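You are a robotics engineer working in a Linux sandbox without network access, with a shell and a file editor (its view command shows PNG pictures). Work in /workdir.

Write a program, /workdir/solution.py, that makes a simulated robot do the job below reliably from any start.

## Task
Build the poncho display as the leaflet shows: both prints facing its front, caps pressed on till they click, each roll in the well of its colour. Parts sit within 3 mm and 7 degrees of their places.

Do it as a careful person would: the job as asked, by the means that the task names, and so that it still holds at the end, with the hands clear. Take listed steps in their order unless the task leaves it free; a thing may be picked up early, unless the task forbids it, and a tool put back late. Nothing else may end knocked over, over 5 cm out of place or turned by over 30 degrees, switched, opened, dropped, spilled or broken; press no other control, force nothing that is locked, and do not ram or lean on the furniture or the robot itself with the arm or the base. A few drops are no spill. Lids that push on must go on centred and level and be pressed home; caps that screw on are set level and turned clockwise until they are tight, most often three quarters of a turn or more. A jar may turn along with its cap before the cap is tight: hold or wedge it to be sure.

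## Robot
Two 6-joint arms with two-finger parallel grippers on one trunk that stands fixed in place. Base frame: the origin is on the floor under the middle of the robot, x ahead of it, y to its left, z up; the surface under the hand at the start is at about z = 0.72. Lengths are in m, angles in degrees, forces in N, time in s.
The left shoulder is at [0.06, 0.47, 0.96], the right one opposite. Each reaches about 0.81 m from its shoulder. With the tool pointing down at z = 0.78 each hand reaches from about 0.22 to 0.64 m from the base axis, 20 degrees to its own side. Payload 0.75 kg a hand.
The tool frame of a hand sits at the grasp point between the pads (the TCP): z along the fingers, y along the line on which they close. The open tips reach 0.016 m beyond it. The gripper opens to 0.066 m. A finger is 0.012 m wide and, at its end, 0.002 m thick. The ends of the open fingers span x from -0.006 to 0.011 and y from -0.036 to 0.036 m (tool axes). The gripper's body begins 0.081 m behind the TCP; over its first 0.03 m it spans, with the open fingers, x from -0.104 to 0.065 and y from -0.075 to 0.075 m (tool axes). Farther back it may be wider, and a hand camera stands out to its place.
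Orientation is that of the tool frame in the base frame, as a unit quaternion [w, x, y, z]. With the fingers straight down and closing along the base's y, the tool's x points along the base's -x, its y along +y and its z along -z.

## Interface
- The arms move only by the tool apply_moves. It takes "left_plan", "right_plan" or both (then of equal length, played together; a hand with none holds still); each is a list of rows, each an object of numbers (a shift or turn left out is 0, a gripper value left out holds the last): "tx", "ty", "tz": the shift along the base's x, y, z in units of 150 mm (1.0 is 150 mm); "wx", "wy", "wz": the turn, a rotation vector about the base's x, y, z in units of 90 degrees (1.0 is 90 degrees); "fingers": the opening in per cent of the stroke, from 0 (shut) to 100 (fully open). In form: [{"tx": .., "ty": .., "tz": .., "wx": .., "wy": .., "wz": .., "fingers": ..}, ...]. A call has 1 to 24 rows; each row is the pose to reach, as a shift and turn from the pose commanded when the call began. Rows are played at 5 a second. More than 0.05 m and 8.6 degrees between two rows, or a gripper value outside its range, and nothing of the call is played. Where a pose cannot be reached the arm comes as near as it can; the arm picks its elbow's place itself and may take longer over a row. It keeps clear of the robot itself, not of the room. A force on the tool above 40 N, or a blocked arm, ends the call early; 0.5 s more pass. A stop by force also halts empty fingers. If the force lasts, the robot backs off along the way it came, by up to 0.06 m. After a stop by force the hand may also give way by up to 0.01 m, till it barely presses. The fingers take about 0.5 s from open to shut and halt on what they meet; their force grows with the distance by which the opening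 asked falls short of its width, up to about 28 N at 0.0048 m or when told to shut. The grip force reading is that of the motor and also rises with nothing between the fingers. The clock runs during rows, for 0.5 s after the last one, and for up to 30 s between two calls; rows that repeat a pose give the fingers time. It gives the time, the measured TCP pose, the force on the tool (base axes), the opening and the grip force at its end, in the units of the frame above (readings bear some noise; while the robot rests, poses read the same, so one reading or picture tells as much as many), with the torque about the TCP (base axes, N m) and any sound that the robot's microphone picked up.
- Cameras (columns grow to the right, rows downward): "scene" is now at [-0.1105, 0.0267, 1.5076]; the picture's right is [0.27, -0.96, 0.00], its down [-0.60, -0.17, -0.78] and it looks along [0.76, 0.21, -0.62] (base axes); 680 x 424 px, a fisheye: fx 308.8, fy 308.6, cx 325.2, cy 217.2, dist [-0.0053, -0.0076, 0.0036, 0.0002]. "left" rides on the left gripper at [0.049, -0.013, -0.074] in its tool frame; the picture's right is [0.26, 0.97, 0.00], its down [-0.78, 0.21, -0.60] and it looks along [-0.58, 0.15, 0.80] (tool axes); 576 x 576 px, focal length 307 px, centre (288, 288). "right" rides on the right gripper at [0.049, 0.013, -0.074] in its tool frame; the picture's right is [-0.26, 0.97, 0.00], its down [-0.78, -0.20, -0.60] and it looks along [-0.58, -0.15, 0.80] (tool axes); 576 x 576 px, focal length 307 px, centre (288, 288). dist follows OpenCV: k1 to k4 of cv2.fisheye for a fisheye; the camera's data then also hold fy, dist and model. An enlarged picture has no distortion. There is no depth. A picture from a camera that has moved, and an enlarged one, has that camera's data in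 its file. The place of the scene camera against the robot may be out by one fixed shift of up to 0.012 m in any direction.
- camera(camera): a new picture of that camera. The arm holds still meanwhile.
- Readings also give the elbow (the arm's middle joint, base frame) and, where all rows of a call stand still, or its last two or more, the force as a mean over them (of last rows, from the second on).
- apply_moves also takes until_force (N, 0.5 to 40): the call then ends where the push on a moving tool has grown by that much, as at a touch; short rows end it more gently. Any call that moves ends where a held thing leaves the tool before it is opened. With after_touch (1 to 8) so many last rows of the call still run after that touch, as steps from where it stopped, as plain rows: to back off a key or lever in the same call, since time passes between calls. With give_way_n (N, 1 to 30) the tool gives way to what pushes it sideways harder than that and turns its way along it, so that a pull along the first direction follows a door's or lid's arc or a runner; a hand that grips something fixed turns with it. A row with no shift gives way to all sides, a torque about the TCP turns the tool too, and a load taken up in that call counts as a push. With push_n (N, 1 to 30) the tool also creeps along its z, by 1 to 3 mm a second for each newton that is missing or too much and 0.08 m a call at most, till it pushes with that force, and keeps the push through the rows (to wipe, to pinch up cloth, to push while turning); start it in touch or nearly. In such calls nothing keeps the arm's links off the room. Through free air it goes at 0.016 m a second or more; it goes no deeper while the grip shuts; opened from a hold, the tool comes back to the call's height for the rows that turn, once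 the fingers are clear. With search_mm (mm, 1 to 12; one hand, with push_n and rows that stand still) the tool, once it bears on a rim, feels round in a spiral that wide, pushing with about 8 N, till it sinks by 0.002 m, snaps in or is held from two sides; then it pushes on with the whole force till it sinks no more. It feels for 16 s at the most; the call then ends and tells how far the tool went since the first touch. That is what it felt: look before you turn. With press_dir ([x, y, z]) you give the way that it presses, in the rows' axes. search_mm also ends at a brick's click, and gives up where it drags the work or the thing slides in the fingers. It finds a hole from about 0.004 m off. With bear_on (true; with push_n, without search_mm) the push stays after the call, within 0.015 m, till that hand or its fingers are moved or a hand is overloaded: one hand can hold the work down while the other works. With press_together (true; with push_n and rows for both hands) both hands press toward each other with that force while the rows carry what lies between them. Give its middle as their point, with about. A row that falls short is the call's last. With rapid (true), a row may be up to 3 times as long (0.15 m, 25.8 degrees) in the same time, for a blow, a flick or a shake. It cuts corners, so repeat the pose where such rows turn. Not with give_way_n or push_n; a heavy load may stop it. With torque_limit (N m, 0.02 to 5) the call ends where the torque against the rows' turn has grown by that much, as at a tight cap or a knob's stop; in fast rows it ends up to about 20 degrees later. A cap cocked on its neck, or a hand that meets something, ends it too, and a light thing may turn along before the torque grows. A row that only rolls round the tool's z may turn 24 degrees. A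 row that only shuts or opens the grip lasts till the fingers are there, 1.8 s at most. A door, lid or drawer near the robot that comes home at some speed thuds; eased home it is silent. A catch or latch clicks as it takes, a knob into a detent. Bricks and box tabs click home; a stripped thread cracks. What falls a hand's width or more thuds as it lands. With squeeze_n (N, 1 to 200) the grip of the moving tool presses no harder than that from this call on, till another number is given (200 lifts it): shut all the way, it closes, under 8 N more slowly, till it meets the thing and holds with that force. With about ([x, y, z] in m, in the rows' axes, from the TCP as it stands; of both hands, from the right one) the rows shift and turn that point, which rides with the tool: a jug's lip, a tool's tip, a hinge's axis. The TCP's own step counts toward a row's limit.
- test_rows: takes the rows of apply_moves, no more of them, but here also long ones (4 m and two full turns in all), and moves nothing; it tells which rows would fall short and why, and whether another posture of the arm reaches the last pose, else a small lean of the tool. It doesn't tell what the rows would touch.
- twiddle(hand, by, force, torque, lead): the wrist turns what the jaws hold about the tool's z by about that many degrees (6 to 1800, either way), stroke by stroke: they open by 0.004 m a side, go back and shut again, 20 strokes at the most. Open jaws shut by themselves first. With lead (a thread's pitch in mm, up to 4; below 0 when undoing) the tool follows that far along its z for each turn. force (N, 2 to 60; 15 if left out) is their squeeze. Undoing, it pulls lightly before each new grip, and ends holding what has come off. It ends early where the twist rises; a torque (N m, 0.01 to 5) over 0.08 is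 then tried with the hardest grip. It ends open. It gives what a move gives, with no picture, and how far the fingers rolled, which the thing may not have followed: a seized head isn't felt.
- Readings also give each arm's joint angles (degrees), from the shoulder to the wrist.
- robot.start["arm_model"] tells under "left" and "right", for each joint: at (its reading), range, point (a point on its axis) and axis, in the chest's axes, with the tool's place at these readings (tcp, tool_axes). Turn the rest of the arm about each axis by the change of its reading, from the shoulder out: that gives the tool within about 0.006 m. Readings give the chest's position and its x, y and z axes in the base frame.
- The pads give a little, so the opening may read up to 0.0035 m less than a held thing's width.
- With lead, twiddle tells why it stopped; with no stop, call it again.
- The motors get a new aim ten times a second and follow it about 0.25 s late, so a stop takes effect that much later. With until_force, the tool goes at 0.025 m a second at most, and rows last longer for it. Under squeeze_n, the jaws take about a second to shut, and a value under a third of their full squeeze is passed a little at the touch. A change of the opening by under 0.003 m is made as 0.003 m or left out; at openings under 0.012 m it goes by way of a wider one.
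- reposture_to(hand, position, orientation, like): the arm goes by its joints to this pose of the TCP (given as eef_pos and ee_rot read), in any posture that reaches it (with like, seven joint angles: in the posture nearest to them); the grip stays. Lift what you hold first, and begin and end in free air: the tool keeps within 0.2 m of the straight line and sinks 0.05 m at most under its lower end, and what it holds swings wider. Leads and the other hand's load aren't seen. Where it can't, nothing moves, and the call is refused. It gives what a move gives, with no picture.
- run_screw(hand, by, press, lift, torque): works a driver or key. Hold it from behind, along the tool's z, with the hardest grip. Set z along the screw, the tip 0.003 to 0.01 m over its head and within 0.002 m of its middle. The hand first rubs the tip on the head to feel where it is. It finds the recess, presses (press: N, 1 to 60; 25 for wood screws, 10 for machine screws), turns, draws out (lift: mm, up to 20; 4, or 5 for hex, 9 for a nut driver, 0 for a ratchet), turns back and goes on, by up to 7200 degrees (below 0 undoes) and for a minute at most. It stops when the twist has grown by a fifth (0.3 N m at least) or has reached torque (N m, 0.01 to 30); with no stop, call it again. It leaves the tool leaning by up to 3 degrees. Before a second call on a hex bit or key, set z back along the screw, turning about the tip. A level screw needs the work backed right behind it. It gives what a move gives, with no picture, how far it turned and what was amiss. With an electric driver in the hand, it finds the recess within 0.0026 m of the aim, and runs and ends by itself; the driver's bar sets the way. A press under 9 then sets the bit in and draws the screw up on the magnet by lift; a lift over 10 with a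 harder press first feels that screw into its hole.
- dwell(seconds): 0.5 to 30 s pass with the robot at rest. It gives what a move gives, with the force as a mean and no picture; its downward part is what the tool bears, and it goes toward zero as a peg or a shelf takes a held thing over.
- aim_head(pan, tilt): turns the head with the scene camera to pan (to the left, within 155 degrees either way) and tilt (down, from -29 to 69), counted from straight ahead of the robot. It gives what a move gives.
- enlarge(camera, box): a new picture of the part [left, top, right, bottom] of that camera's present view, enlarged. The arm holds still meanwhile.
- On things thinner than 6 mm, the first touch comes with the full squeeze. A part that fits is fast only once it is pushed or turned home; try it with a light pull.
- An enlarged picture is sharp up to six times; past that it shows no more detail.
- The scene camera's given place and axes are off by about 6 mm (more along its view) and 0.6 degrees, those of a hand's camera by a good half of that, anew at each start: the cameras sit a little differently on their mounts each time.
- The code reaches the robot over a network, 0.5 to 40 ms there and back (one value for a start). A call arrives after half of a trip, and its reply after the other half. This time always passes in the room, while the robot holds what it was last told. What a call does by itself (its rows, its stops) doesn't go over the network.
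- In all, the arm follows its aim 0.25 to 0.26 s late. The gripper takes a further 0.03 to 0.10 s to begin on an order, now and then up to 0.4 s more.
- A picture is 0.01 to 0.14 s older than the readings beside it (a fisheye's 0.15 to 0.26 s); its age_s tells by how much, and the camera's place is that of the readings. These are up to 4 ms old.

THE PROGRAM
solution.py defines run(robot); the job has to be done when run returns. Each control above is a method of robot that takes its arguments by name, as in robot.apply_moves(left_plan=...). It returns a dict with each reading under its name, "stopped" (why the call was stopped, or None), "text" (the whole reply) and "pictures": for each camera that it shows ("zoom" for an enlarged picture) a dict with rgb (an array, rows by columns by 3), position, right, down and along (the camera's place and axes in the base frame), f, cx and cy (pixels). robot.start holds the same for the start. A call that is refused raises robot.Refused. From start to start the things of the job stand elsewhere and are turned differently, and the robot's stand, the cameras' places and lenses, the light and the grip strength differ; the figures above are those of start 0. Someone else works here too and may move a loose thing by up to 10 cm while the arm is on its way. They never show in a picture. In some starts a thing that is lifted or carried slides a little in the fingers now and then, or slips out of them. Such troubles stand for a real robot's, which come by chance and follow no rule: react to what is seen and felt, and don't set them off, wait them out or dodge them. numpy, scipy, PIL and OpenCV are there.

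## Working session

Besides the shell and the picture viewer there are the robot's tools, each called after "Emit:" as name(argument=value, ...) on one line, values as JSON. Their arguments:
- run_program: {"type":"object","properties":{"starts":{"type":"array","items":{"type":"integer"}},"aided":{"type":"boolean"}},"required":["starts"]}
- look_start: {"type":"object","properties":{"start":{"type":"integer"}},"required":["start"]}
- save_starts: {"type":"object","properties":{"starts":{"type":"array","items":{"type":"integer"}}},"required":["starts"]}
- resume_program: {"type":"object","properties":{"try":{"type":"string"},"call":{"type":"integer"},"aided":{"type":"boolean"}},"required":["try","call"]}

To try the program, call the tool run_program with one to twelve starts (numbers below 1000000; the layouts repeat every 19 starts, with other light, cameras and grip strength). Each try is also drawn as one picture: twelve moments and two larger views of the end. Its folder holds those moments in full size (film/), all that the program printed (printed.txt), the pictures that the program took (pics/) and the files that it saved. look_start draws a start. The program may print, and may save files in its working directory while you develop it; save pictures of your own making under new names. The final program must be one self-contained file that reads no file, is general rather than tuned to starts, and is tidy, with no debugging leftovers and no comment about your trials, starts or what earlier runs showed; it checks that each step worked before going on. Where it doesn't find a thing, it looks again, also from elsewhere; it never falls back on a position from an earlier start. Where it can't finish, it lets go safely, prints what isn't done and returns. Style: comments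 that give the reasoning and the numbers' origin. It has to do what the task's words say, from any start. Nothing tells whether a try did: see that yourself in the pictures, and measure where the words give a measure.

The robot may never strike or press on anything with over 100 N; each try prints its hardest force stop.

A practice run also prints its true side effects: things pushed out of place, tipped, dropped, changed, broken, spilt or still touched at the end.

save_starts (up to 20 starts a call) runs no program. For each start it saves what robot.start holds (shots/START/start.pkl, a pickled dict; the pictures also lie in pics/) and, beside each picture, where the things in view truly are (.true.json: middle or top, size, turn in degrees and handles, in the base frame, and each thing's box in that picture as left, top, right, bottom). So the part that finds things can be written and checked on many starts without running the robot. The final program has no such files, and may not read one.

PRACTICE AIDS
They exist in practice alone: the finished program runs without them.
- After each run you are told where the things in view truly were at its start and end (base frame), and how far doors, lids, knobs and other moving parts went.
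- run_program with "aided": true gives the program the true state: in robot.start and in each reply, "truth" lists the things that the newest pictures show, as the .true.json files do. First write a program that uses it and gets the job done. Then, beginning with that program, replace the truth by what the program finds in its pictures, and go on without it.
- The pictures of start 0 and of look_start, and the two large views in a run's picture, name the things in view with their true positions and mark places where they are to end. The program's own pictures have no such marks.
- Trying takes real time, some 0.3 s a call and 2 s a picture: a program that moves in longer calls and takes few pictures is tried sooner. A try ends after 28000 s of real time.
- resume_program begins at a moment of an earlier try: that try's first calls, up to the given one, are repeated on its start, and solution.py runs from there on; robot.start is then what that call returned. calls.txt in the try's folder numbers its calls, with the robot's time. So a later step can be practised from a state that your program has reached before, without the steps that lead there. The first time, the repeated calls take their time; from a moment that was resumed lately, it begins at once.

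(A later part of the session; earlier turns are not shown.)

```bash
cd /workdir; cat src/i_fitting.py; sed -n 268,284p src/g_plan.py
```

```text
# ------------------------------------------------------------------- fitting parts together

@dataclass
class Tuck:
    """A way into a close fit: tipped, a part's low corner finds the hole and then its walls.

    The walls hold the part while it is set upright, so the arm needs to be true only to 2 mm.
    All but the last two figures are pairs, for the part's x and y."""
    corner: np.ndarray              # of the foot
    tilt: np.ndarray                # degrees by which the top leans that way
    inset: np.ndarray               # how far short of the wall the corner comes down
    beyond: np.ndarray              # how far past the wall the soft arm is then sent
    sink: float                     # how far below the rim it is sent meanwhile
    hover: float                    # how far above the rim it starts

    def pose(self, height, across=(-1, -1), tipped=(1, 1)):
        """The part against the rim: across runs from the inset (-1) to beyond the wall (1)."""
        side = np.multiply(across, np.where(np.greater(across, 0), self.beyond, self.inset))
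        x, y = np.radians(self.tilt * tipped)
        return pose(spin([-y, x, 0]), np.r_[self.corner + side, height]) @ shift(*-self.corner)

    def poses(self):
        """One for each row: down, then to the wall and upright, first in x and then in y."""
        state, rows = np.array([self.hover, -1, -1, 1, 1]), []

        def go(count, **changes):
            end = np.array([changes.get(name, value) for name, value in zip(('z', 'x', 'y', 'tip_x', 'tip_y'), state)])
            rows.extend(np.linspace(state, end, count + 1)[1:])
            state[:] = end

        go(round((self.hover + self.sink) / 0.002), z=-self.sink)
        for axis, tilt in zip('xy', self.tilt):
            if tilt:
                go(5, **{axis: 1})
                go(int(abs(tilt) / 1.6) + 3, **{'tip_' + axis: 0})
        go(4, z=-self.sink - 0.003, x=0.3, y=0.3)
        return np.array([self.pose(row[0], row[1:3], row[3:]) for row in rows])


def mirrored(corner, tilt, inset, beyond, sink, hover=7):
    """The tuck toward each corner; lengths are given in millimetres."""
    signs = itertools.product(*[(1, -1) if each else (1,) for each in tilt])
    return [Tuck(np.multiply(corner, sign) * MM, np.multiply(tilt, sign), np.multiply(inset, sign) * MM,
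                 np.multiply(beyond, sign) * MM, sink * MM, hover * MM) for sign in signs]


TUCKS = {
    POST: mirrored((11, 11), (10, 10), (3, 3), (3.5, 3.5), 4.5),
    # The sign starts clear of the pegs, and 5 degrees keep its other corner so; the posts give way to it.
    SIGN: mirrored((136, 0), (5, 0), (3, 0), (2, 0), 8, hover=15),
    STRIP: mirrored((100, 2.5), (1, 15), (2, 1.8), (3, 4.5), 3),
    ROLL: mirrored((19, 0), (8, 0), (3, 0), (3.5, 0), 5) + mirrored((0, 19), (0, 8), (0, 3), (0, 3.5), 5),
}
# Where the hand cannot get lower, these may be let go so far above their seats and slide down.
# The second figure is the height that costs as much as a slight strain.
RELEASES = {ROLL: (np.array([0, 0.012]), 0.008), SIGN: (np.linspace(0, 0.06, 5), 0.025)}


def berth_in_hole(part, rim, depth, turns):
    """The berth in a hole, from the part's pose with its foot at the rim."""
    heights, scale = RELEASES.get(part.shape, (np.zeros(1), 1))
    seats = (shift(z=heights - depth)[:, None] @ rim @ turns).reshape(-1, 4, 4)
    return Berth(seats, rim[2, 3] + TUCKS[part.shape][0].hover + 0.007, np.repeat((heights / scale) ** 2, len(turns)))


def presses():
    """Tool poses in a cap's frame in which the ends of both fingers bear on its cone."""
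    (wide, low), (narrow, high) = CAP_OUTLINE[1:3]
    flank, leans = (wide - narrow) / (high - low), np.array([0, 10, 20, 30] * 2)
    # A pad cuts the cone in a hyperbola; the finger's end touches that where their slopes agree.
    slope = flank * np.tan(leans * DEG)
    x = -ASTRIDE / 2 * slope / np.sqrt(1 - slope ** 2)
    z = low + (wide - np.hypot(x, ASTRIDE / 2)) / flank
    return shift(x, 0, z) @ attitude(0, leans, np.arange(8) > 3) @ shift(-0.0025, 0, -TIP), (leans / 15) ** 2


ASTRIDE = 0.018     # the jaws' opening for pressing on a cap's cone
UNCLICKED = 0.0015  # a cap that has found the peg rests this far above its seat
DOWN = np.array([0, 0, -1.0])


class Fitter(Handler):
    """Puts held parts into their holes and onto their pegs."""

    def tucks_for(self, part, rim):
        """The tucks that the hand and the part have room for, the easiest first."""
        arm, tucks, grip = self.holder(part), TUCKS[part.shape], inverse(part.local)
        frames = np.array([rim @ tuck.pose(0, (0, 0)) for tuck in tucks])
        joints, span = joints_for(arm.hand, frames @ grip)
        obstacles = self.planner.obstacles(but=part)
        costs = strain(joints, span) + beyond(-arm_gaps(arm.hand, joints, arm.width, obstacles), -0.012, 0.003)
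        if part.shape is SIGN:
            # A touch at the end that is nearer to the grip would add to the twist of its weight.
            costs += [1.5 * (tuck.corner[0] * grip[0, 3] > 0) for tuck in tucks]
        else:
            others = [(solid, 0) for other in self.scene.parts[1:] if other.known and other is not part
                      for solid in other.solids()]
            costs += beyond(-gaps(frames, SKINS[part.shape], others), -0.008, 0.002)
        return [tucks[k] for k in np.argsort(costs) if costs[k] < costs.min() + 3] or tucks

    @staticmethod
    def foot_in(frame, part):
        corners = part.shape.solids[0].corners
        return carry(inverse(frame) @ part.world(), corners[corners[:, 2] < MM])

    def height_over(self, part, frame):
        """Of the highest point of a part's foot over the origin of a frame."""
        return self.foot_in(frame, part)[:, 2].max()

    def hover(self, part, rim, tuck, targets):
        """Holds a part where a tuck starts, and does so again if it is not where it was believed."""
        for _ in range(3):
            self.move_part(part, [rim() @ tuck.pose(tuck.hover + above) for above in (0.005, 0)], free=False)
            believed = self.foot_in(rim(), part)
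            self.measure(part, targets)
            if np.abs(self.foot_in(rim(), part) - believed).max() < 0.003:
                return
            self.move_part(part, [shift(z=0.008) @ part.world()], free=False)

    def tuck_in(self, part, rim, depth, targets):
        """Puts a held part into its hole; rim() gives its upright pose with the foot at the rim."""
        arm, tucks = self.holder(part), self.tucks_for(part, rim())
        for attempt in range(4):
            tuck = tucks[attempt // 2 % len(tucks)]
            self.hover(part, rim, tuck, targets)
            arm.run(arm.path_through(rim() @ tuck.poses() @ inverse(part.local)))
            if part.shape in PLATES:
                # With one end on the rim, a plate turns in the fingers and the arm cannot tell.
                self.measure(part, targets)
            if self.height_over(part, rim()) < -0.002 and self.push_home(part, rim, depth, targets):
                return
            lift = tuck.hover + 0.005 - self.foot_in(rim(), part)[:, 2].min()
            self.move_part(part, [shift(z=lift) @ part.world()], free=False)
        raise Trouble(f'the {part.name} does not go in')

    def push_home(self, part, rim, depth, targets):
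        """Tells whether a part that seems to have entered its hole goes far enough down to be let go."""
        # How far the hand can follow it depends on the grip as it is by now.
        berth = berth_in_hole(part, rim(), depth, AS_IT_IS[None])
        costs = self.planner.costs(self.holder(part), part, berth, inverse(part.local)[None])[:, 0]
        depth = rim()[2, 3] - berth.seats[costs.argmin() if np.isfinite(costs.min()) else -1][2, 3]
        # A short push first: a long one on a part that stands on the rim would twist it out of the grip.
        if not self.push_down(part, rim() @ shift(z=-min(depth, 0.008))):
            return False
        for _ in range(2):
            self.push_down(part, rim() @ shift(z=-depth))
            self.measure(part, targets)
            if not 0.003 < self.height_over(part, rim()) + depth < depth - 0.004:
                break
        return self.height_over(part, rim()) + depth < max(0.004, 0.25 * depth)

    def push_down(self, part, seat):
        """Slides a part down its hole to a seat, rocking it if it sticks."""
        arm = self.holder(part)
        self.move_part(part, [shift(z=-0.002) @ seat], 0.2, free=False)
        for force in (3, 6):
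            if self.height_over(part, seat) < 0.0025:
                break
            angles = np.linspace(0, 4 * np.pi, 20)
            sway = 0.003 * np.sin(angles / 4)
            frames = shift(sway * np.cos(angles), sway * np.sin(angles), -0.002) @ seat
            forces = np.outer(np.minimum(np.sin(angles / 4) * 2, 1), force * DOWN)
            arm.run(arm.path_through(frames @ inverse(part.local)), forces=forces)
        return self.height_over(part, seat) < 0.003

    def set_on_peg(self, cap, post, spot):
        """Pecks for the peg: a cap that misses it stops some 6 mm higher than one that finds it.

        Sliding it about would not help, as the post's top would go along within its play."""
        aside = np.array([(0, 0), (0, 0), (0, 0), (1, 0), (-1, 0), (0, 1), (0, -1), (0, 0)]) * 1.5 * MM
        for attempt, (x, y) in enumerate(aside):
            def over(height):
                return post.world() @ spot @ shift(x, y, height)

            self.move_part(cap, [over(PEG_HIGH + 0.012)], free=False)
            if attempt % 2 == 0:
                self.move_part(cap, [over(PEG_HIGH + 0.005)], 0.1, free=False)
                self.measure(cap, [post], [over(0)[:3, 3]])
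            self.move_part(cap, [over(PEG_HIGH + 0.0015)], 0.1, free=False)
            self.move_part(cap, [over(0.001)], 0.05, free=False)
            if self.height_over(cap, over(0)) < 0.0055:
                # The cap may have slid in the fingers instead.
                self.measure(cap, [post], [over(0)[:3, 3]])
            if self.height_over(cap, over(0)) < 0.0055 or self.has_clicked():
                return self.let_go(cap, post.world() @ spot @ shift(z=UNCLICKED), post)
        raise Trouble('the cap does not find the peg')

    def has_clicked(self):
        return any(word in arm.heard for arm in self.scene.arms for word in ('snap', 'click'))

    def forget_sounds(self):
        for arm in self.scene.arms:
            arm.heard = ''

    def press_on(self, cap):
        """Presses a cap home. That takes some 12 N, about what would slide it through a grip."""
        (tools, liking), choices = presses(), []
        berth = Berth(cap.world() @ ALL_ROUND, cap.world()[2, 3] + 0.025)
        for arm in self.scene.arms:
            poses = berth.seats[:, None] @ tools
            way = np.abs(arm.joints_for(poses) - arm.joints.true()).max(-1)
            costs = self.planner.costs(arm, cap, berth, tools) + liking + way
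            choices.append((costs.min(), arm, poses.reshape(-1, 4, 4)[costs.argmin()]))
        cost, arm, tool = min(choices, key=lambda choice: choice[0])
        if np.isinf(cost):
            raise Trouble('no hand can press on the cap')
        self.travel(arm, arm.joints_for(tool @ shift(z=-BACK)), CAP.opening)
        views = self.views_of(arm, cap.corners())
        self.locate([cap.parent] if cap.parent else [], views)
        self.check(cap, views, WOBBLED)
        tool = shift(*(cap.world() - berth.seats[0])[:3, 3]) @ tool
        arm.glide([shift(z=0.015) @ tool], opening=ASTRIDE)
        arm.glide([tool], 0.15, free=False)
        goal, force = arm.joints_for(tool), 0
        # It clicks a millimetre short of its seat. Fingers that sink by 8 mm have slid off the cone.
        while force < (15 if self.has_clicked() else 22) and arm.tool.world()[2, 3] > tool[2, 3] - 0.008:
            arm.run([goal] * 3, forces=np.outer(force + np.arange(1, 4), DOWN))
            force += 3
        # The jaws open as the push ends, or the robot would take the cap for a thing that it has lost.
        with suppress(Trouble):
            arm.run([goal] * 3, ASTRIDE + 0.004, np.outer((0.5 * force, 0.15 * force, 0), DOWN))
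        arm.glide([shift(z=0.035) @ tool], 0.3, CAP.opening, free=False)
    def leg(self, part, goal, holder=None):
        """The first carry of the best way to bring a part to its goal."""
        scene, (grips, liking) = self.scene, GRIPS[part.shape]
        origin, takes, leaves, best = self.origin(part), [], [], Leg(np.inf)
        for arm in scene.arms:
            if holder is None:
                table = self.costs(arm, part, origin, grips) + liking
                takes.append((arm, grips, table.min(0), inverse(part.world()) @ origin.seats[table.argmin(0)] @ grips))
            elif holder is arm:
                takes.append((arm, inverse(part.local)[None], np.zeros(1), inverse(part.local)[None]))
            cost = self.costs(arm, part, goal, grips).min(0) + liking
            leaves.append((arm, grips[np.isfinite(cost)], cost[np.isfinite(cost)]))
        takes = [(arm, *[column[np.isfinite(columns[1])] for column in columns])
                 for arm, *columns in takes if np.isfinite(columns[1]).any()]
        for arm, firsts, cost, actual in takes:
            cost = cost + self.costs(arm, part, goal, firsts).min(0)
            if cost.min() < best.cost:
```

```bash
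cd /workdir; cat src/e_arm.py src/f_scene.py
```

```text
# ---------------------------------------------------------------------------- moving an arm

# What the joint offsets do not explain of a tool's pose; it changes with the posture.
WANDER = spread(0.5, 0.1)
# Of each joint's drive in N m/rad, from how far it gives under a known load.
STIFFNESS = np.array([43, 200, 170, 10, 42, 10])
# A joint comes to rest short of its command: it sags under the arm's weight, and its friction
# grows with that load. The figures are a fit to the lag of the joints at rest, in degrees.
WEIGHTS = (0.83, 1.53, 0.49)        # for each metre of lever of the elbow, the wrist and the tool
SAG = np.array([0, 1, 0.72, 4.5, 2.3, 14])
FRICTION = np.array([0.14, 0.15, 0.08, 0.14, 0.19, 0.13])
LOAD_FRICTION = np.array([0, 0.57, 0.57, 0, 0, 0])
# Drawn in and high up, where an arm hides nothing of the board from the head.
PARKED = np.radians([15, -30, 112, 0, 90, 0])


def camera_pose(picture):
    u, _, v = np.linalg.svd(np.column_stack([picture['right'], picture['down'], picture['along']]))
    return pose(u @ v, picture['position'])


def lead(hand, joints, sense, push):
    """How far a command has to lead joints that turn in some sense, to exert a wrench as well."""
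    frames, rates = links(hand, joints), jacobian(hand, joints)
    masses = frames[2], frames[4], frames[5] @ shift(-0.021)
    load = sum(wrench(frame[:3, 3], (0, 0, -weight)) @ rates * (np.arange(6) < bearers)
               for frame, weight, bearers in zip(masses, WEIGHTS, (2, 3, 6)))
    return np.radians(sense * (FRICTION + LOAD_FRICTION * np.abs(load)) - SAG * load) + push @ rates / STIFFNESS


def duration(hand, path):
    """Rows that each leg of a joint path takes at full speed, well within a row's limits."""
    tools = tool_at(hand, path)
    distance, angle = apart(tools[:-1], tools[1:])
    return np.max([distance / 0.04, angle / (7 * DEG), np.abs(np.diff(path, axis=0)).max(1) / (9 * DEG)], 0)


def resampled(hand, path, steps):
    """A joint path cut up anew; steps(total) gives the cuts, counted in rows at full speed."""
    fine = np.vstack([np.linspace(a, b, 12, endpoint=False) for a, b in itertools.pairwise(path)] + [path[-1]])
    clock = np.r_[0, np.cumsum(duration(hand, fine) + 1e-9)]
    cuts = steps(clock[-1])
    return np.column_stack([np.interp(cuts, clock, joint) for joint in fine.T])


def eased(total, speed):
    """Cuts that start gently and end slowly, so that the joints stop where their leads say."""
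    cuts, step = [0.0], 0.15
    while cuts[-1] < total:
        step = min(speed, 2 * step, 0.45 * (total - cuts[-1]) + 0.02)
        cuts.append(min(total, cuts[-1] + step))
    return np.array(cuts[1:])


class Arm:
    def __init__(self, robot, belief, hand, team):
        self.robot, self.hand, self.team = robot, hand, team
        self.joints = Joints(belief, hand)
        self.tool = Frame(belief, np.eye(4), WANDER, self.joints)
        self.command, self.sense, self.width, self.heard = None, np.zeros(6), STROKE, ''
        self.note(robot.start)
        # The task puts a hand camera's error at a good half of 6 mm and 0.6 degrees.
        self.lens = robot.start['pictures'][hand]
        self.eye = Frame(belief, inverse(self.joints.world()) @ camera_pose(self.lens), spread(3, 0.35), self.tool)

    def note(self, reply):
        """Takes the readings; the tool's pose has finer digits than the joints and sharpens them."""
        joints = np.radians(np.delete(reply[self.hand + '_joint angles'], 2))
        w, x, y, z = reply[self.hand + '_ee_rot']
        read = pose(Rotation.from_quat([x, y, z, w]).as_matrix(), reply[self.hand + '_eef_pos'])
        tool = tool_at(self.hand, joints)
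        scale = 1 / np.r_[[0.08 * MM] * 3, [0.04 * DEG] * 3]
        rates = scale[:, None] * (adjoint(inverse(tool)) @ jacobian(self.hand, joints))
        joints += np.linalg.solve(rates.T @ rates + np.eye(6) / (0.03 * DEG) ** 2,
                                  rates.T @ (scale * untwist(inverse(tool) @ read)))
        kept = np.exp(-np.abs(joints - self.joints.reading).max() / (25 * DEG))
        self.tool.local = twist(kept * untwist(self.tool.local))
        self.tool.belief.loosen(self.tool, (1 - kept ** 2) * WANDER, kept)
        self.joints.reading, self.width = joints, reply[self.hand + '_grip_width']
        self.heard += ' '.join(row for row in reply['text'].splitlines() if row.startswith('heard'))

    def solids(self, wider=0.0):
        frames = links(self.hand, self.joints.true())
        return ([solid.at(self.tool.world()) for solid in fingers(self.width + wider) + HOUSING]
                + [UPPER_SOLID.at(frames[1]), FORE_SOLID.at(frames[3])])

    def joints_for(self, tools):
        return joints_for(self.hand, tools @ inverse(self.tool.local))[0]

    def reset(self, joints):
        """Goes to a posture by the robot's own means, which makes the commanded pose known."""
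        command = tool_at(self.hand, joints + lead(self.hand, joints, 0, np.zeros(6)))
        x, y, z, w = Rotation.from_matrix(command[:3, :3]).as_quat()
        self.command = tool_at(self.hand, self.joints.reading)
        self.note(self.robot.reposture_to(
            hand=self.hand, position=command[:3, 3].tolist(), orientation=[w, x, y, z],
            like=np.insert(np.degrees(joints), 2, 0).tolist()))
        self.command, self.sense = command, np.zeros(6)

    def halt(self, reply, reason):
        """A stop drops the commands of both arms, and rows count from those: so both get new ones."""
        for arm in self.team:
            arm.note(reply)
            with suppress(self.robot.Refused):
                arm.reset(arm.joints.reading)
        raise Trouble(reason)

    def play(self, commands, opening=None):
        """Sends commanded tool poses as rows, with more between them where they lie far apart."""
        poses = [self.command]
        for command in commands:
            distance, angle = apart(poses[-1], command)
            count = int(max(distance / 0.049, angle / (8.4 * DEG))) + 1
            poses += list(between(poses[-1], command, np.arange(1, count + 1) / count))
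        for chunk in np.array_split(np.array(poses[1:]), (len(poses) + 22) // 24):
            shifts = (chunk[:, :3, 3] - self.command[:3, 3]) / 0.15
            turns = untwist(chunk @ inverse(self.command))[:, 3:] / (90 * DEG)
            rows = [dict(zip(('tx', 'ty', 'tz', 'wx', 'wy', 'wz'), row)) for row in np.c_[shifts, turns].tolist()]
            if opening is not None:
                rows[0]['fingers'] = float(np.clip(100 * opening / STROKE, 0, 100))
            reply = self.robot.apply_moves(**{self.hand + '_plan': rows})
            if reply['stopped']:
                self.halt(reply, reply['stopped'])
            self.note(reply)
            self.command = chunk[-1]
        return reply

    def grip(self, opening):
        self.play([self.command] * 2, opening)

    def run(self, rows, opening=None, forces=None):
        """Goes through true joint positions, one a row, the tool exerting a force in each."""
        commands, anchor = [], self.joints.true()
        for row, force in zip(rows, np.zeros((len(rows), 3)) if forces is None else forces):
            moved = np.abs(row - anchor) > 0.04 * DEG
            self.sense, anchor = np.where(moved, np.sign(row - anchor), self.sense), np.where(moved, row, anchor)
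            push = wrench(tool_at(self.hand, row)[:3, 3], force)
            commands.append(row - self.joints.offset + lead(self.hand, row, self.sense, push))
        return self.play(tool_at(self.hand, np.array(commands + commands[-1:])), opening)

    def follow(self, path, speed=1.0, opening=None, free=True):
        """Runs smoothly along a joint path. In free air it ends within a few millimetres."""
        rows = resampled(self.hand, np.vstack([self.joints.true(), path]), lambda total: eased(total, speed))
        reply = self.run(rows, opening)
        distance, angle = apart(tool_at(self.hand, rows[-1]), self.joints.world())
        if free and (distance > 0.011 or angle > 3 * DEG):
            self.halt(reply, f'the {self.hand} hand stopped {distance / MM:.0f} mm short')

    def path_through(self, tools):
        """The joints for tool poses that lie close together and near the present one."""
        path = self.joints_for(np.array([self.tool.world(), *tools]))
        if (np.abs(np.diff(path, axis=0)) > 35 * DEG).any() or (path < LOWEST).any() or (path > HIGHEST).any():
            raise Trouble(f'the {self.hand} wrist cannot follow a straight move')
        return path[1:]

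    def glide(self, tools, speed=0.5, opening=None, free=True):
        """Moves the tool along straight lines through some poses."""
        poses = [self.tool.world()]
        for tool in tools:
            distance, angle = apart(poses[-1], tool)
            count = int(max(distance / 0.015, angle / (5 * DEG))) + 1
            poses += list(between(poses[-1], tool, np.arange(1, count + 1) / count))
        self.follow(self.path_through(poses[1:]), speed, opening, free)

    def haul(self, tool, force):
        """Steps toward a pose with a level force; gives the lag, and the force for the next step."""
        goal = self.joints_for(tool)
        self.run([goal], forces=[force])
        lag = (tool - self.tool.world())[:2, 3]
        rates = (adjoint(shift(*-tool[:3, 3])) @ jacobian(self.hand, goal))[:2]
        force = force + np.r_[0.6 * np.linalg.solve(rates / STIFFNESS @ rates.T, lag), 0]
        # Some 5 N a hand move the plinth; much more would only mean that it has met something.
        return np.linalg.norm(lag), force * min(1, 12 / np.linalg.norm(force))


# --------------------------------------------------------------------------------- looking

# In the base's axes. A part that stands on the board may be anywhere on it, but is level and
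# at its height; one that has fallen may lie on the table, or with an end on something.
STANDING = spread((50, 50, 0.3), (0.3, 0.3, 20))
FALLEN = spread((50, 50, 8), (8, 8, 20))
# How far from the truth a search leaves a part; it tells nothing about height and tilt.
ROUGHLY = spread((3, 3, 1000), (90, 90, 4))
TABLE = lattice((0.24, 0.70), both(0.52), (TABLE_TOP, 0.82))
AS_IT_IS = np.eye(4)


def in_axes_of(frame, doubt):
    """A covariance given in the base's axes, in a frame's own."""
    turned = adjoint(pose(frame[:3, :3].T, np.zeros(3)))
    return turned @ doubt @ turned.T


def ways_to_stand(shape):
    """The poses in which a shape stands on the board over the base's origin, finely enough to find it."""
    angles = {BOARD: np.arange(70, 111, 1.5), PLINTH: np.arange(0, 360, 3), SIGN: np.arange(0, 180, 2),
              STRIP: np.arange(0, 180, 3), POST: np.arange(0, 360, 15)}.get(shape, np.zeros(1))
    return shift(z=BOARD_TOP + PLINTH_HIGH * (shape is PLINTH)) @ turn_z(angles)


def on_floor(shape, turns):
    """The poses with those turns in which a shape touches the level of the origin, centred over it."""
    corners = carry(turns, np.vstack([solid.corners for solid in shape.solids]))
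    return shift(*-corners[..., :2].mean(1).T, -corners[..., 2].min(1)) @ turns


def ways_to_lie(shape):
    """Likewise for a shape that has fallen over; a cap lies on its wall or on its cone."""
    angles, tips = {POST: (np.arange(0, 180, 4), [turn_y(90)]), ROLL: (np.arange(0, 180, 6), [turn_y(90)]),
                    CAP: (np.arange(0, 360, 15), turn_y([90, 123]))}.get(shape, (np.arange(0, 180, 2), [turn_x(90)]))
    return shift(z=BOARD_TOP) @ on_floor(shape, (turn_z(angles)[:, None] @ tips).reshape(-1, 4, 4))


def settled(frame, rests):
    """A pose brought to the height and tilt of the way to rest that is most like it."""
    rest = rests[np.argmax(rests[:, 2, :3] @ frame[2, :3])]
    return shift(*frame[:2, 3]) @ turn_z(yaw_of(frame @ inverse(rest))) @ shift(*-rest[:2, 3]) @ rest


def tells(found, part):
    """Whether a view shows enough of a part to say if it is there."""
    return found.count >= min(0.15 * len(part.shape.creases) + 12, 40)


class Scene:
    """The robot and the parts as far as they are known, and the ways to look at them."""

    def __init__(self, robot):
        self.robot, self.belief, self.arms = robot, Belief(), []
        self.arms += [Arm(robot, self.belief, hand, self.arms) for hand in SIDE]
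        self.board, self.plinth, self.sign, self.strip = (Part(self.belief, *spec) for spec in (
            ('board', BOARD, 'grey'), ('plinth', PLINTH, 'teal'), ('sign', SIGN, 'cream'), ('strip', STRIP, 'ochre')))
        self.posts = [Part(self.belief, 'post', POST, 'wood') for _ in range(2)]
        self.caps = [Part(self.belief, 'cap', CAP, 'ochre') for _ in range(2)]
        self.rolls = [Part(self.belief, colour + ' roll', ROLL, colour) for colour in ROLL_COLOURS]
        self.parts = [self.plinth, self.sign, *self.rolls, self.strip, *self.posts, *self.caps]
        self.stands, self.lens, self.eye = [], None, None

    def aim_head(self, pan):
        """The head stays where this puts it, so that its camera's error is one fixed pose."""
        self.robot.aim_head(pan=pan, tilt=50)
        self.lens = self.robot.camera(camera='scene')['pictures']['scene']
        # 6 mm and 0.6 degrees at each start, and a fixed shift of up to 12 mm.
        self.eye = Frame(self.belief, camera_pose(self.lens), spread(8, 0.6))

    def view(self, points, arm=None):
        """A picture from the head, or from a hand, enlarged to take in these points."""
        eye, lens = (arm.eye, arm.lens) if arm else (self.eye, self.lens)
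        seen = carry(inverse(eye.world()), points)
        if arm:
            pixels = seen[:, :2] / np.maximum(seen[:, 2:], 0.005)
        else:
            radius = np.hypot(seen[:, 0], seen[:, 1])
            angle = np.arctan2(radius, seen[:, 2])
            pixels = seen[:, :2] * (angle * np.polyval(np.r_[lens['dist'][::-1], 1], angle ** 2) / radius)[:, None]
        size = np.array(lens['rgb'].shape[1::-1])
        pixels = np.clip(pixels * lens['f'] + (lens['cx'], lens['cy']), 0, size)
        # Enlarging shows more only up to six times.
        side = np.clip(np.ptp(pixels, axis=0).max() * 1.1 + 8, size[0] / (3.5 if arm else 6), size[1])
        corner = np.clip((pixels.min(0) + pixels.max(0) - side) / 2, 0, size - side).astype(int)
        reply = self.robot.enlarge(camera=arm.hand if arm else 'scene',
                                   box=[*corner.tolist(), *(corner + int(side)).tolist()])
        return View(reply['pictures']['zoom'], eye)

    def overview(self, points, arm=None):
        """A view with its colours set against the board, or against where a board can be."""
        view = self.view(points, arm)
        frame = self.board.world() if self.board.known else shift(0.44, 0, BOARD_TOP) @ turn_z(90)
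        points = carry(frame, lattice(np.linspace(-0.38, 0.38, 77), np.linspace(-0.14, 0.14, 29), [0]))
        view.balance(view.pixels(carry(inverse(view.eye.world()), points)))
        return view

    def deck(self):
        """The board's pose for planning: it lies level, even where its estimate does not."""
        board = self.board.world()
        return shift(*board[:2, 3], BOARD_TOP) @ turn_z(yaw_of(board))

    def fixtures(self):
        return [solid.at(self.deck()) for solid in self.stands]

    def over(self, part, beyond):
        """A test for points that lie over the board or the plinth, or not far beyond."""
        frame, sizes = inverse(part.world()), part.shape.solids[0].corners.max(0)[:2]
        return lambda points: (np.abs(carry(frame, points)[:, :2]) < sizes + beyond).all(1)

    def covers(self, view, part):
        """All that may hide a part in a view, in the camera's frame, each with a safe margin."""
        covers = [(solid, 0.5 * MM) for other in self.parts if other.known and other is not part
                  for solid in other.solids()]
        # A stand that is not known yet may hide the foot of the part in it.
        own = [solid.at(part.world()) for solid in part.shape.stand if not self.stands]
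        covers += [(solid, 1 * MM) for solid in self.fixtures() + own] + [(TRUNK[0], 5 * MM)]
        for arm in self.arms:
            # To a hand's own camera the margin of its fingers must not hide what lies between them.
            solids = arm.solids(wider=0.009)[:2] if view.eye is arm.eye else arm.solids()
            covers += [(solid, 2.5 * MM) for solid in solids]
        camera = inverse(view.eye.world())
        return [(solid.at(camera), margin) for solid, margin in covers]

    def unhidden(self, view, part, points):
        """The pixels of those points of a part that a view shows."""
        points = carry(inverse(view.eye.world()) @ part.world(), points)
        shown = view.shows(points)
        for solid, margin in self.covers(view, part):
            shown &= ~solid.hides(np.zeros(3), points, margin)
        return view.pixels(points[shown])

    def in_sight(self, view, part):
        """How many edge samples of a part a view should show."""
        relative = inverse(view.eye.world()) @ part.world()
        return len(visible_edges(view, part.shape, relative, self.covers(view, part)))

    def fit(self, view, part, doubt=None):
        if doubt is None:
            doubt = self.belief.doubt(part, view.eye) + spread(0.2, 0.1)
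        return match(view, part.shape, inverse(view.eye.world()) @ part.world(), doubt, self.covers(view, part))

    def observe(self, view, part):
        """Learns from a view that shows a part. Gives the evidence for it, or against it below 0."""
        found = self.fit(view, part)
        if not tells(found, part):
            return 0.0
        if found.share > part.shape.sure:
            self.belief.fuse(part, view.eye, found)
        return found.count * (found.share - part.shape.sure)

    def confirm(self, views, part, guesses, hasty=True):
        """Tries guesses, each a change of a part's pose with its doubt, and keeps the best.

        If hasty, the first that the views clearly bear out will do. Gives the evidence for the best."""
        # The view that shows more of the part goes first, as it is less easily misled.
        counts = {view: self.in_sight(view, part) for view in views}
        views, before, tried = sorted(views, key=counts.get, reverse=True), self.belief.saved(), []
        for change, doubt in guesses:
            part.move(change)
            part.unsettle(doubt)
            evidence = [self.observe(view, part) for view in views]
            clear = any(each > 0.3 * (1 - part.shape.sure) * counts[view] for view, each in zip(views, evidence))
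            if hasty and min(evidence) >= 0 and (clear or not any(evidence) and not tried):
                return sum(evidence)
            # A later guess has to be clearly better than the first.
            tried.append((sum(evidence) - 6 * bool(tried), sum(evidence), self.belief.saved()))
            self.belief.restore(before)
        _, evidence, after = max(tried, key=lambda entry: entry[0])
        if evidence > 0:
            self.belief.restore(after)
        return evidence or tried[0][1]

    def pick_twin(self, views, part):
        """Settles which way a post's groove faces, and which end of a lying part is its foot."""
        twins = part.twins()
        if len(twins) > 1:
            self.confirm(views, part, [(twin, spread(1, 0.7)) for twin in twins], hasty=False)

    def free_of_others(self, view, part):
        """The pixels that no other known part accounts for."""
        mask, camera = np.ones(view.rgb.shape[:2], np.uint8), inverse(view.eye.world())
        for other in self.parts:
            if other.known and other not in (part, self.plinth) and other.parent is not part:
                points = carry(camera, other.corners())
                if (points[:, 2] > 0.02).all():
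                    cv2.fillConvexPoly(mask, cv2.convexHull(view.pixels(points).round().astype(np.int32)), 0)
        return mask

    def colour_share(self, view, part, points, colour):
        values = view.read(view.likeness(colour), self.unhidden(view, part, points))
        return values.mean() if len(values) else 0.0

    def turn_to_print(self, view, part):
        """By how many degrees a plate's pose has to be turned to have its print toward -y, or None."""
        long, high = np.ptp(part.shape.solids[0].corners, axis=0)[[0, 2]]
        face = np.sign((inverse(part.world()) @ view.eye.world())[1, 3])
        points = lattice(np.linspace(-0.42, 0.42, 80) * long, [0.0025 * face], np.linspace(0.48, 0.85, 16) * high)
        values = view.read(view.smooth, self.unhidden(view, part, points)) / view.grey
        if len(values) < 200:
            return None
        # Letters are dark on a lighter ground; the strip's ground is ochre. Both backs are plain and pale.
        dark, light = np.percentile(values.sum(1), (5, 70))
        printed = dark < 0.7 * light or np.median(values.min(1) / values.max(1)) < 0.5
        return 180 * (printed == (face > 0))

    def well_colours(self):
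        """The rolls in the order of the coloured rings around the wells."""
        view = self.overview(self.plinth.corners())
        rings = [circle(x, y, 0, 0.0224)[:, :3] for x, y, _ in WELLS]
        shares = np.array([[self.colour_share(view, self.plinth, ring, roll.colour) for roll in self.rolls]
                           for ring in rings])
        wells, order = linear_sum_assignment(-shares)
        if np.sort(shares[wells, order])[1] < 0.15:
            raise Trouble('the colours of the wells cannot be told')
        return [self.rolls[k] for k in order]

    def try_pose(self, view, part, frame, doubt):
        """How well a part fits a view near a pose that a search gave."""
        part.put(frame, in_axes_of(frame, doubt))
        doubts = self.belief.doubt(part, view.eye), in_axes_of(frame, ROUGHLY)
        return self.fit(view, part, np.linalg.inv(sum(np.linalg.inv(each + spread(0.01, 0.01)) for each in doubts)))

    def find(self, part, wide, rests, doubt, allowed, arm=None):
        """Searches a wide view for a part, and checks each candidate in a close one."""
        shape, middle = part.shape, part.shape.coloured.mean(0, keepdims=True)
        likeness = wide.likeness(part.colour) * self.free_of_others(wide, part)
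        for rough in distinct(candidates(wide, shape, likeness, rests, allowed), middle, 0.02, 3):
            corners = carry(rough, np.vstack([solid.corners for solid in shape.solids]))
            view = self.view((corners[:, None] + lattice(*[both(0.012)] * 3)).reshape(-1, 3), arm)
            view.grey = wide.grey
            frames = candidates(view, shape, view.likeness(part.colour) * self.free_of_others(view, part), rests,
                                lambda points: np.linalg.norm(points - carry(rough, middle), axis=1) < 0.03)
            # Only the fine fit tells which way a post's groove or the plinth's slot faces.
            frames = distinct(frames, shape.coloured, 0.004, 4 if shape in (POST, PLINTH, BOARD, CAP) else 2)
            tried = [self.try_pose(view, part, frame, doubt) for frame in frames]
            found = max(tried, key=lambda each: each.share * each.count ** 0.2, default=None)
            if found and tells(found, part) and found.share > shape.sure + 0.1:
                part.put(view.eye.world() @ found.relative, doubt)
                turned = self.turn_to_print(view, part) if shape in PLATES else 0
                if turned is not None and self.colour_share(view, part, shape.coloured, part.colour) > 0.4:
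                    found = self.try_pose(view, part, settled(part.world(), rests) @ turn_z(turned), doubt)
                    if found.share > shape.sure:
                        self.belief.fuse(part, view.eye, found)
                        self.pick_twin([view], part)
                        return True
        part.known = False
        return False

    def find_anyhow(self, part, wide, arm=None):
        """Searches a view for a part that stands or lies on the board, the table or the plinth."""
        standing, on_plinth = ways_to_stand(part.shape), shift(z=PLINTH_HIGH - 0.008)
        if self.find(part, wide, standing, STANDING, self.over(self.board, 0.01), arm):
            return True
        lying = ways_to_lie(part.shape)
        ways = [(lying, self.over(self.board, 0.2)), (on_plinth @ lying, self.over(self.plinth, 0.03)),
                (on_plinth @ standing, self.over(self.plinth, 0)), (standing, self.over(self.board, 0.2))]
        return part.shape not in (BOARD, PLINTH) and any(
            self.find(part, wide, rests, FALLEN, allowed, arm) for rests, allowed in ways)
```

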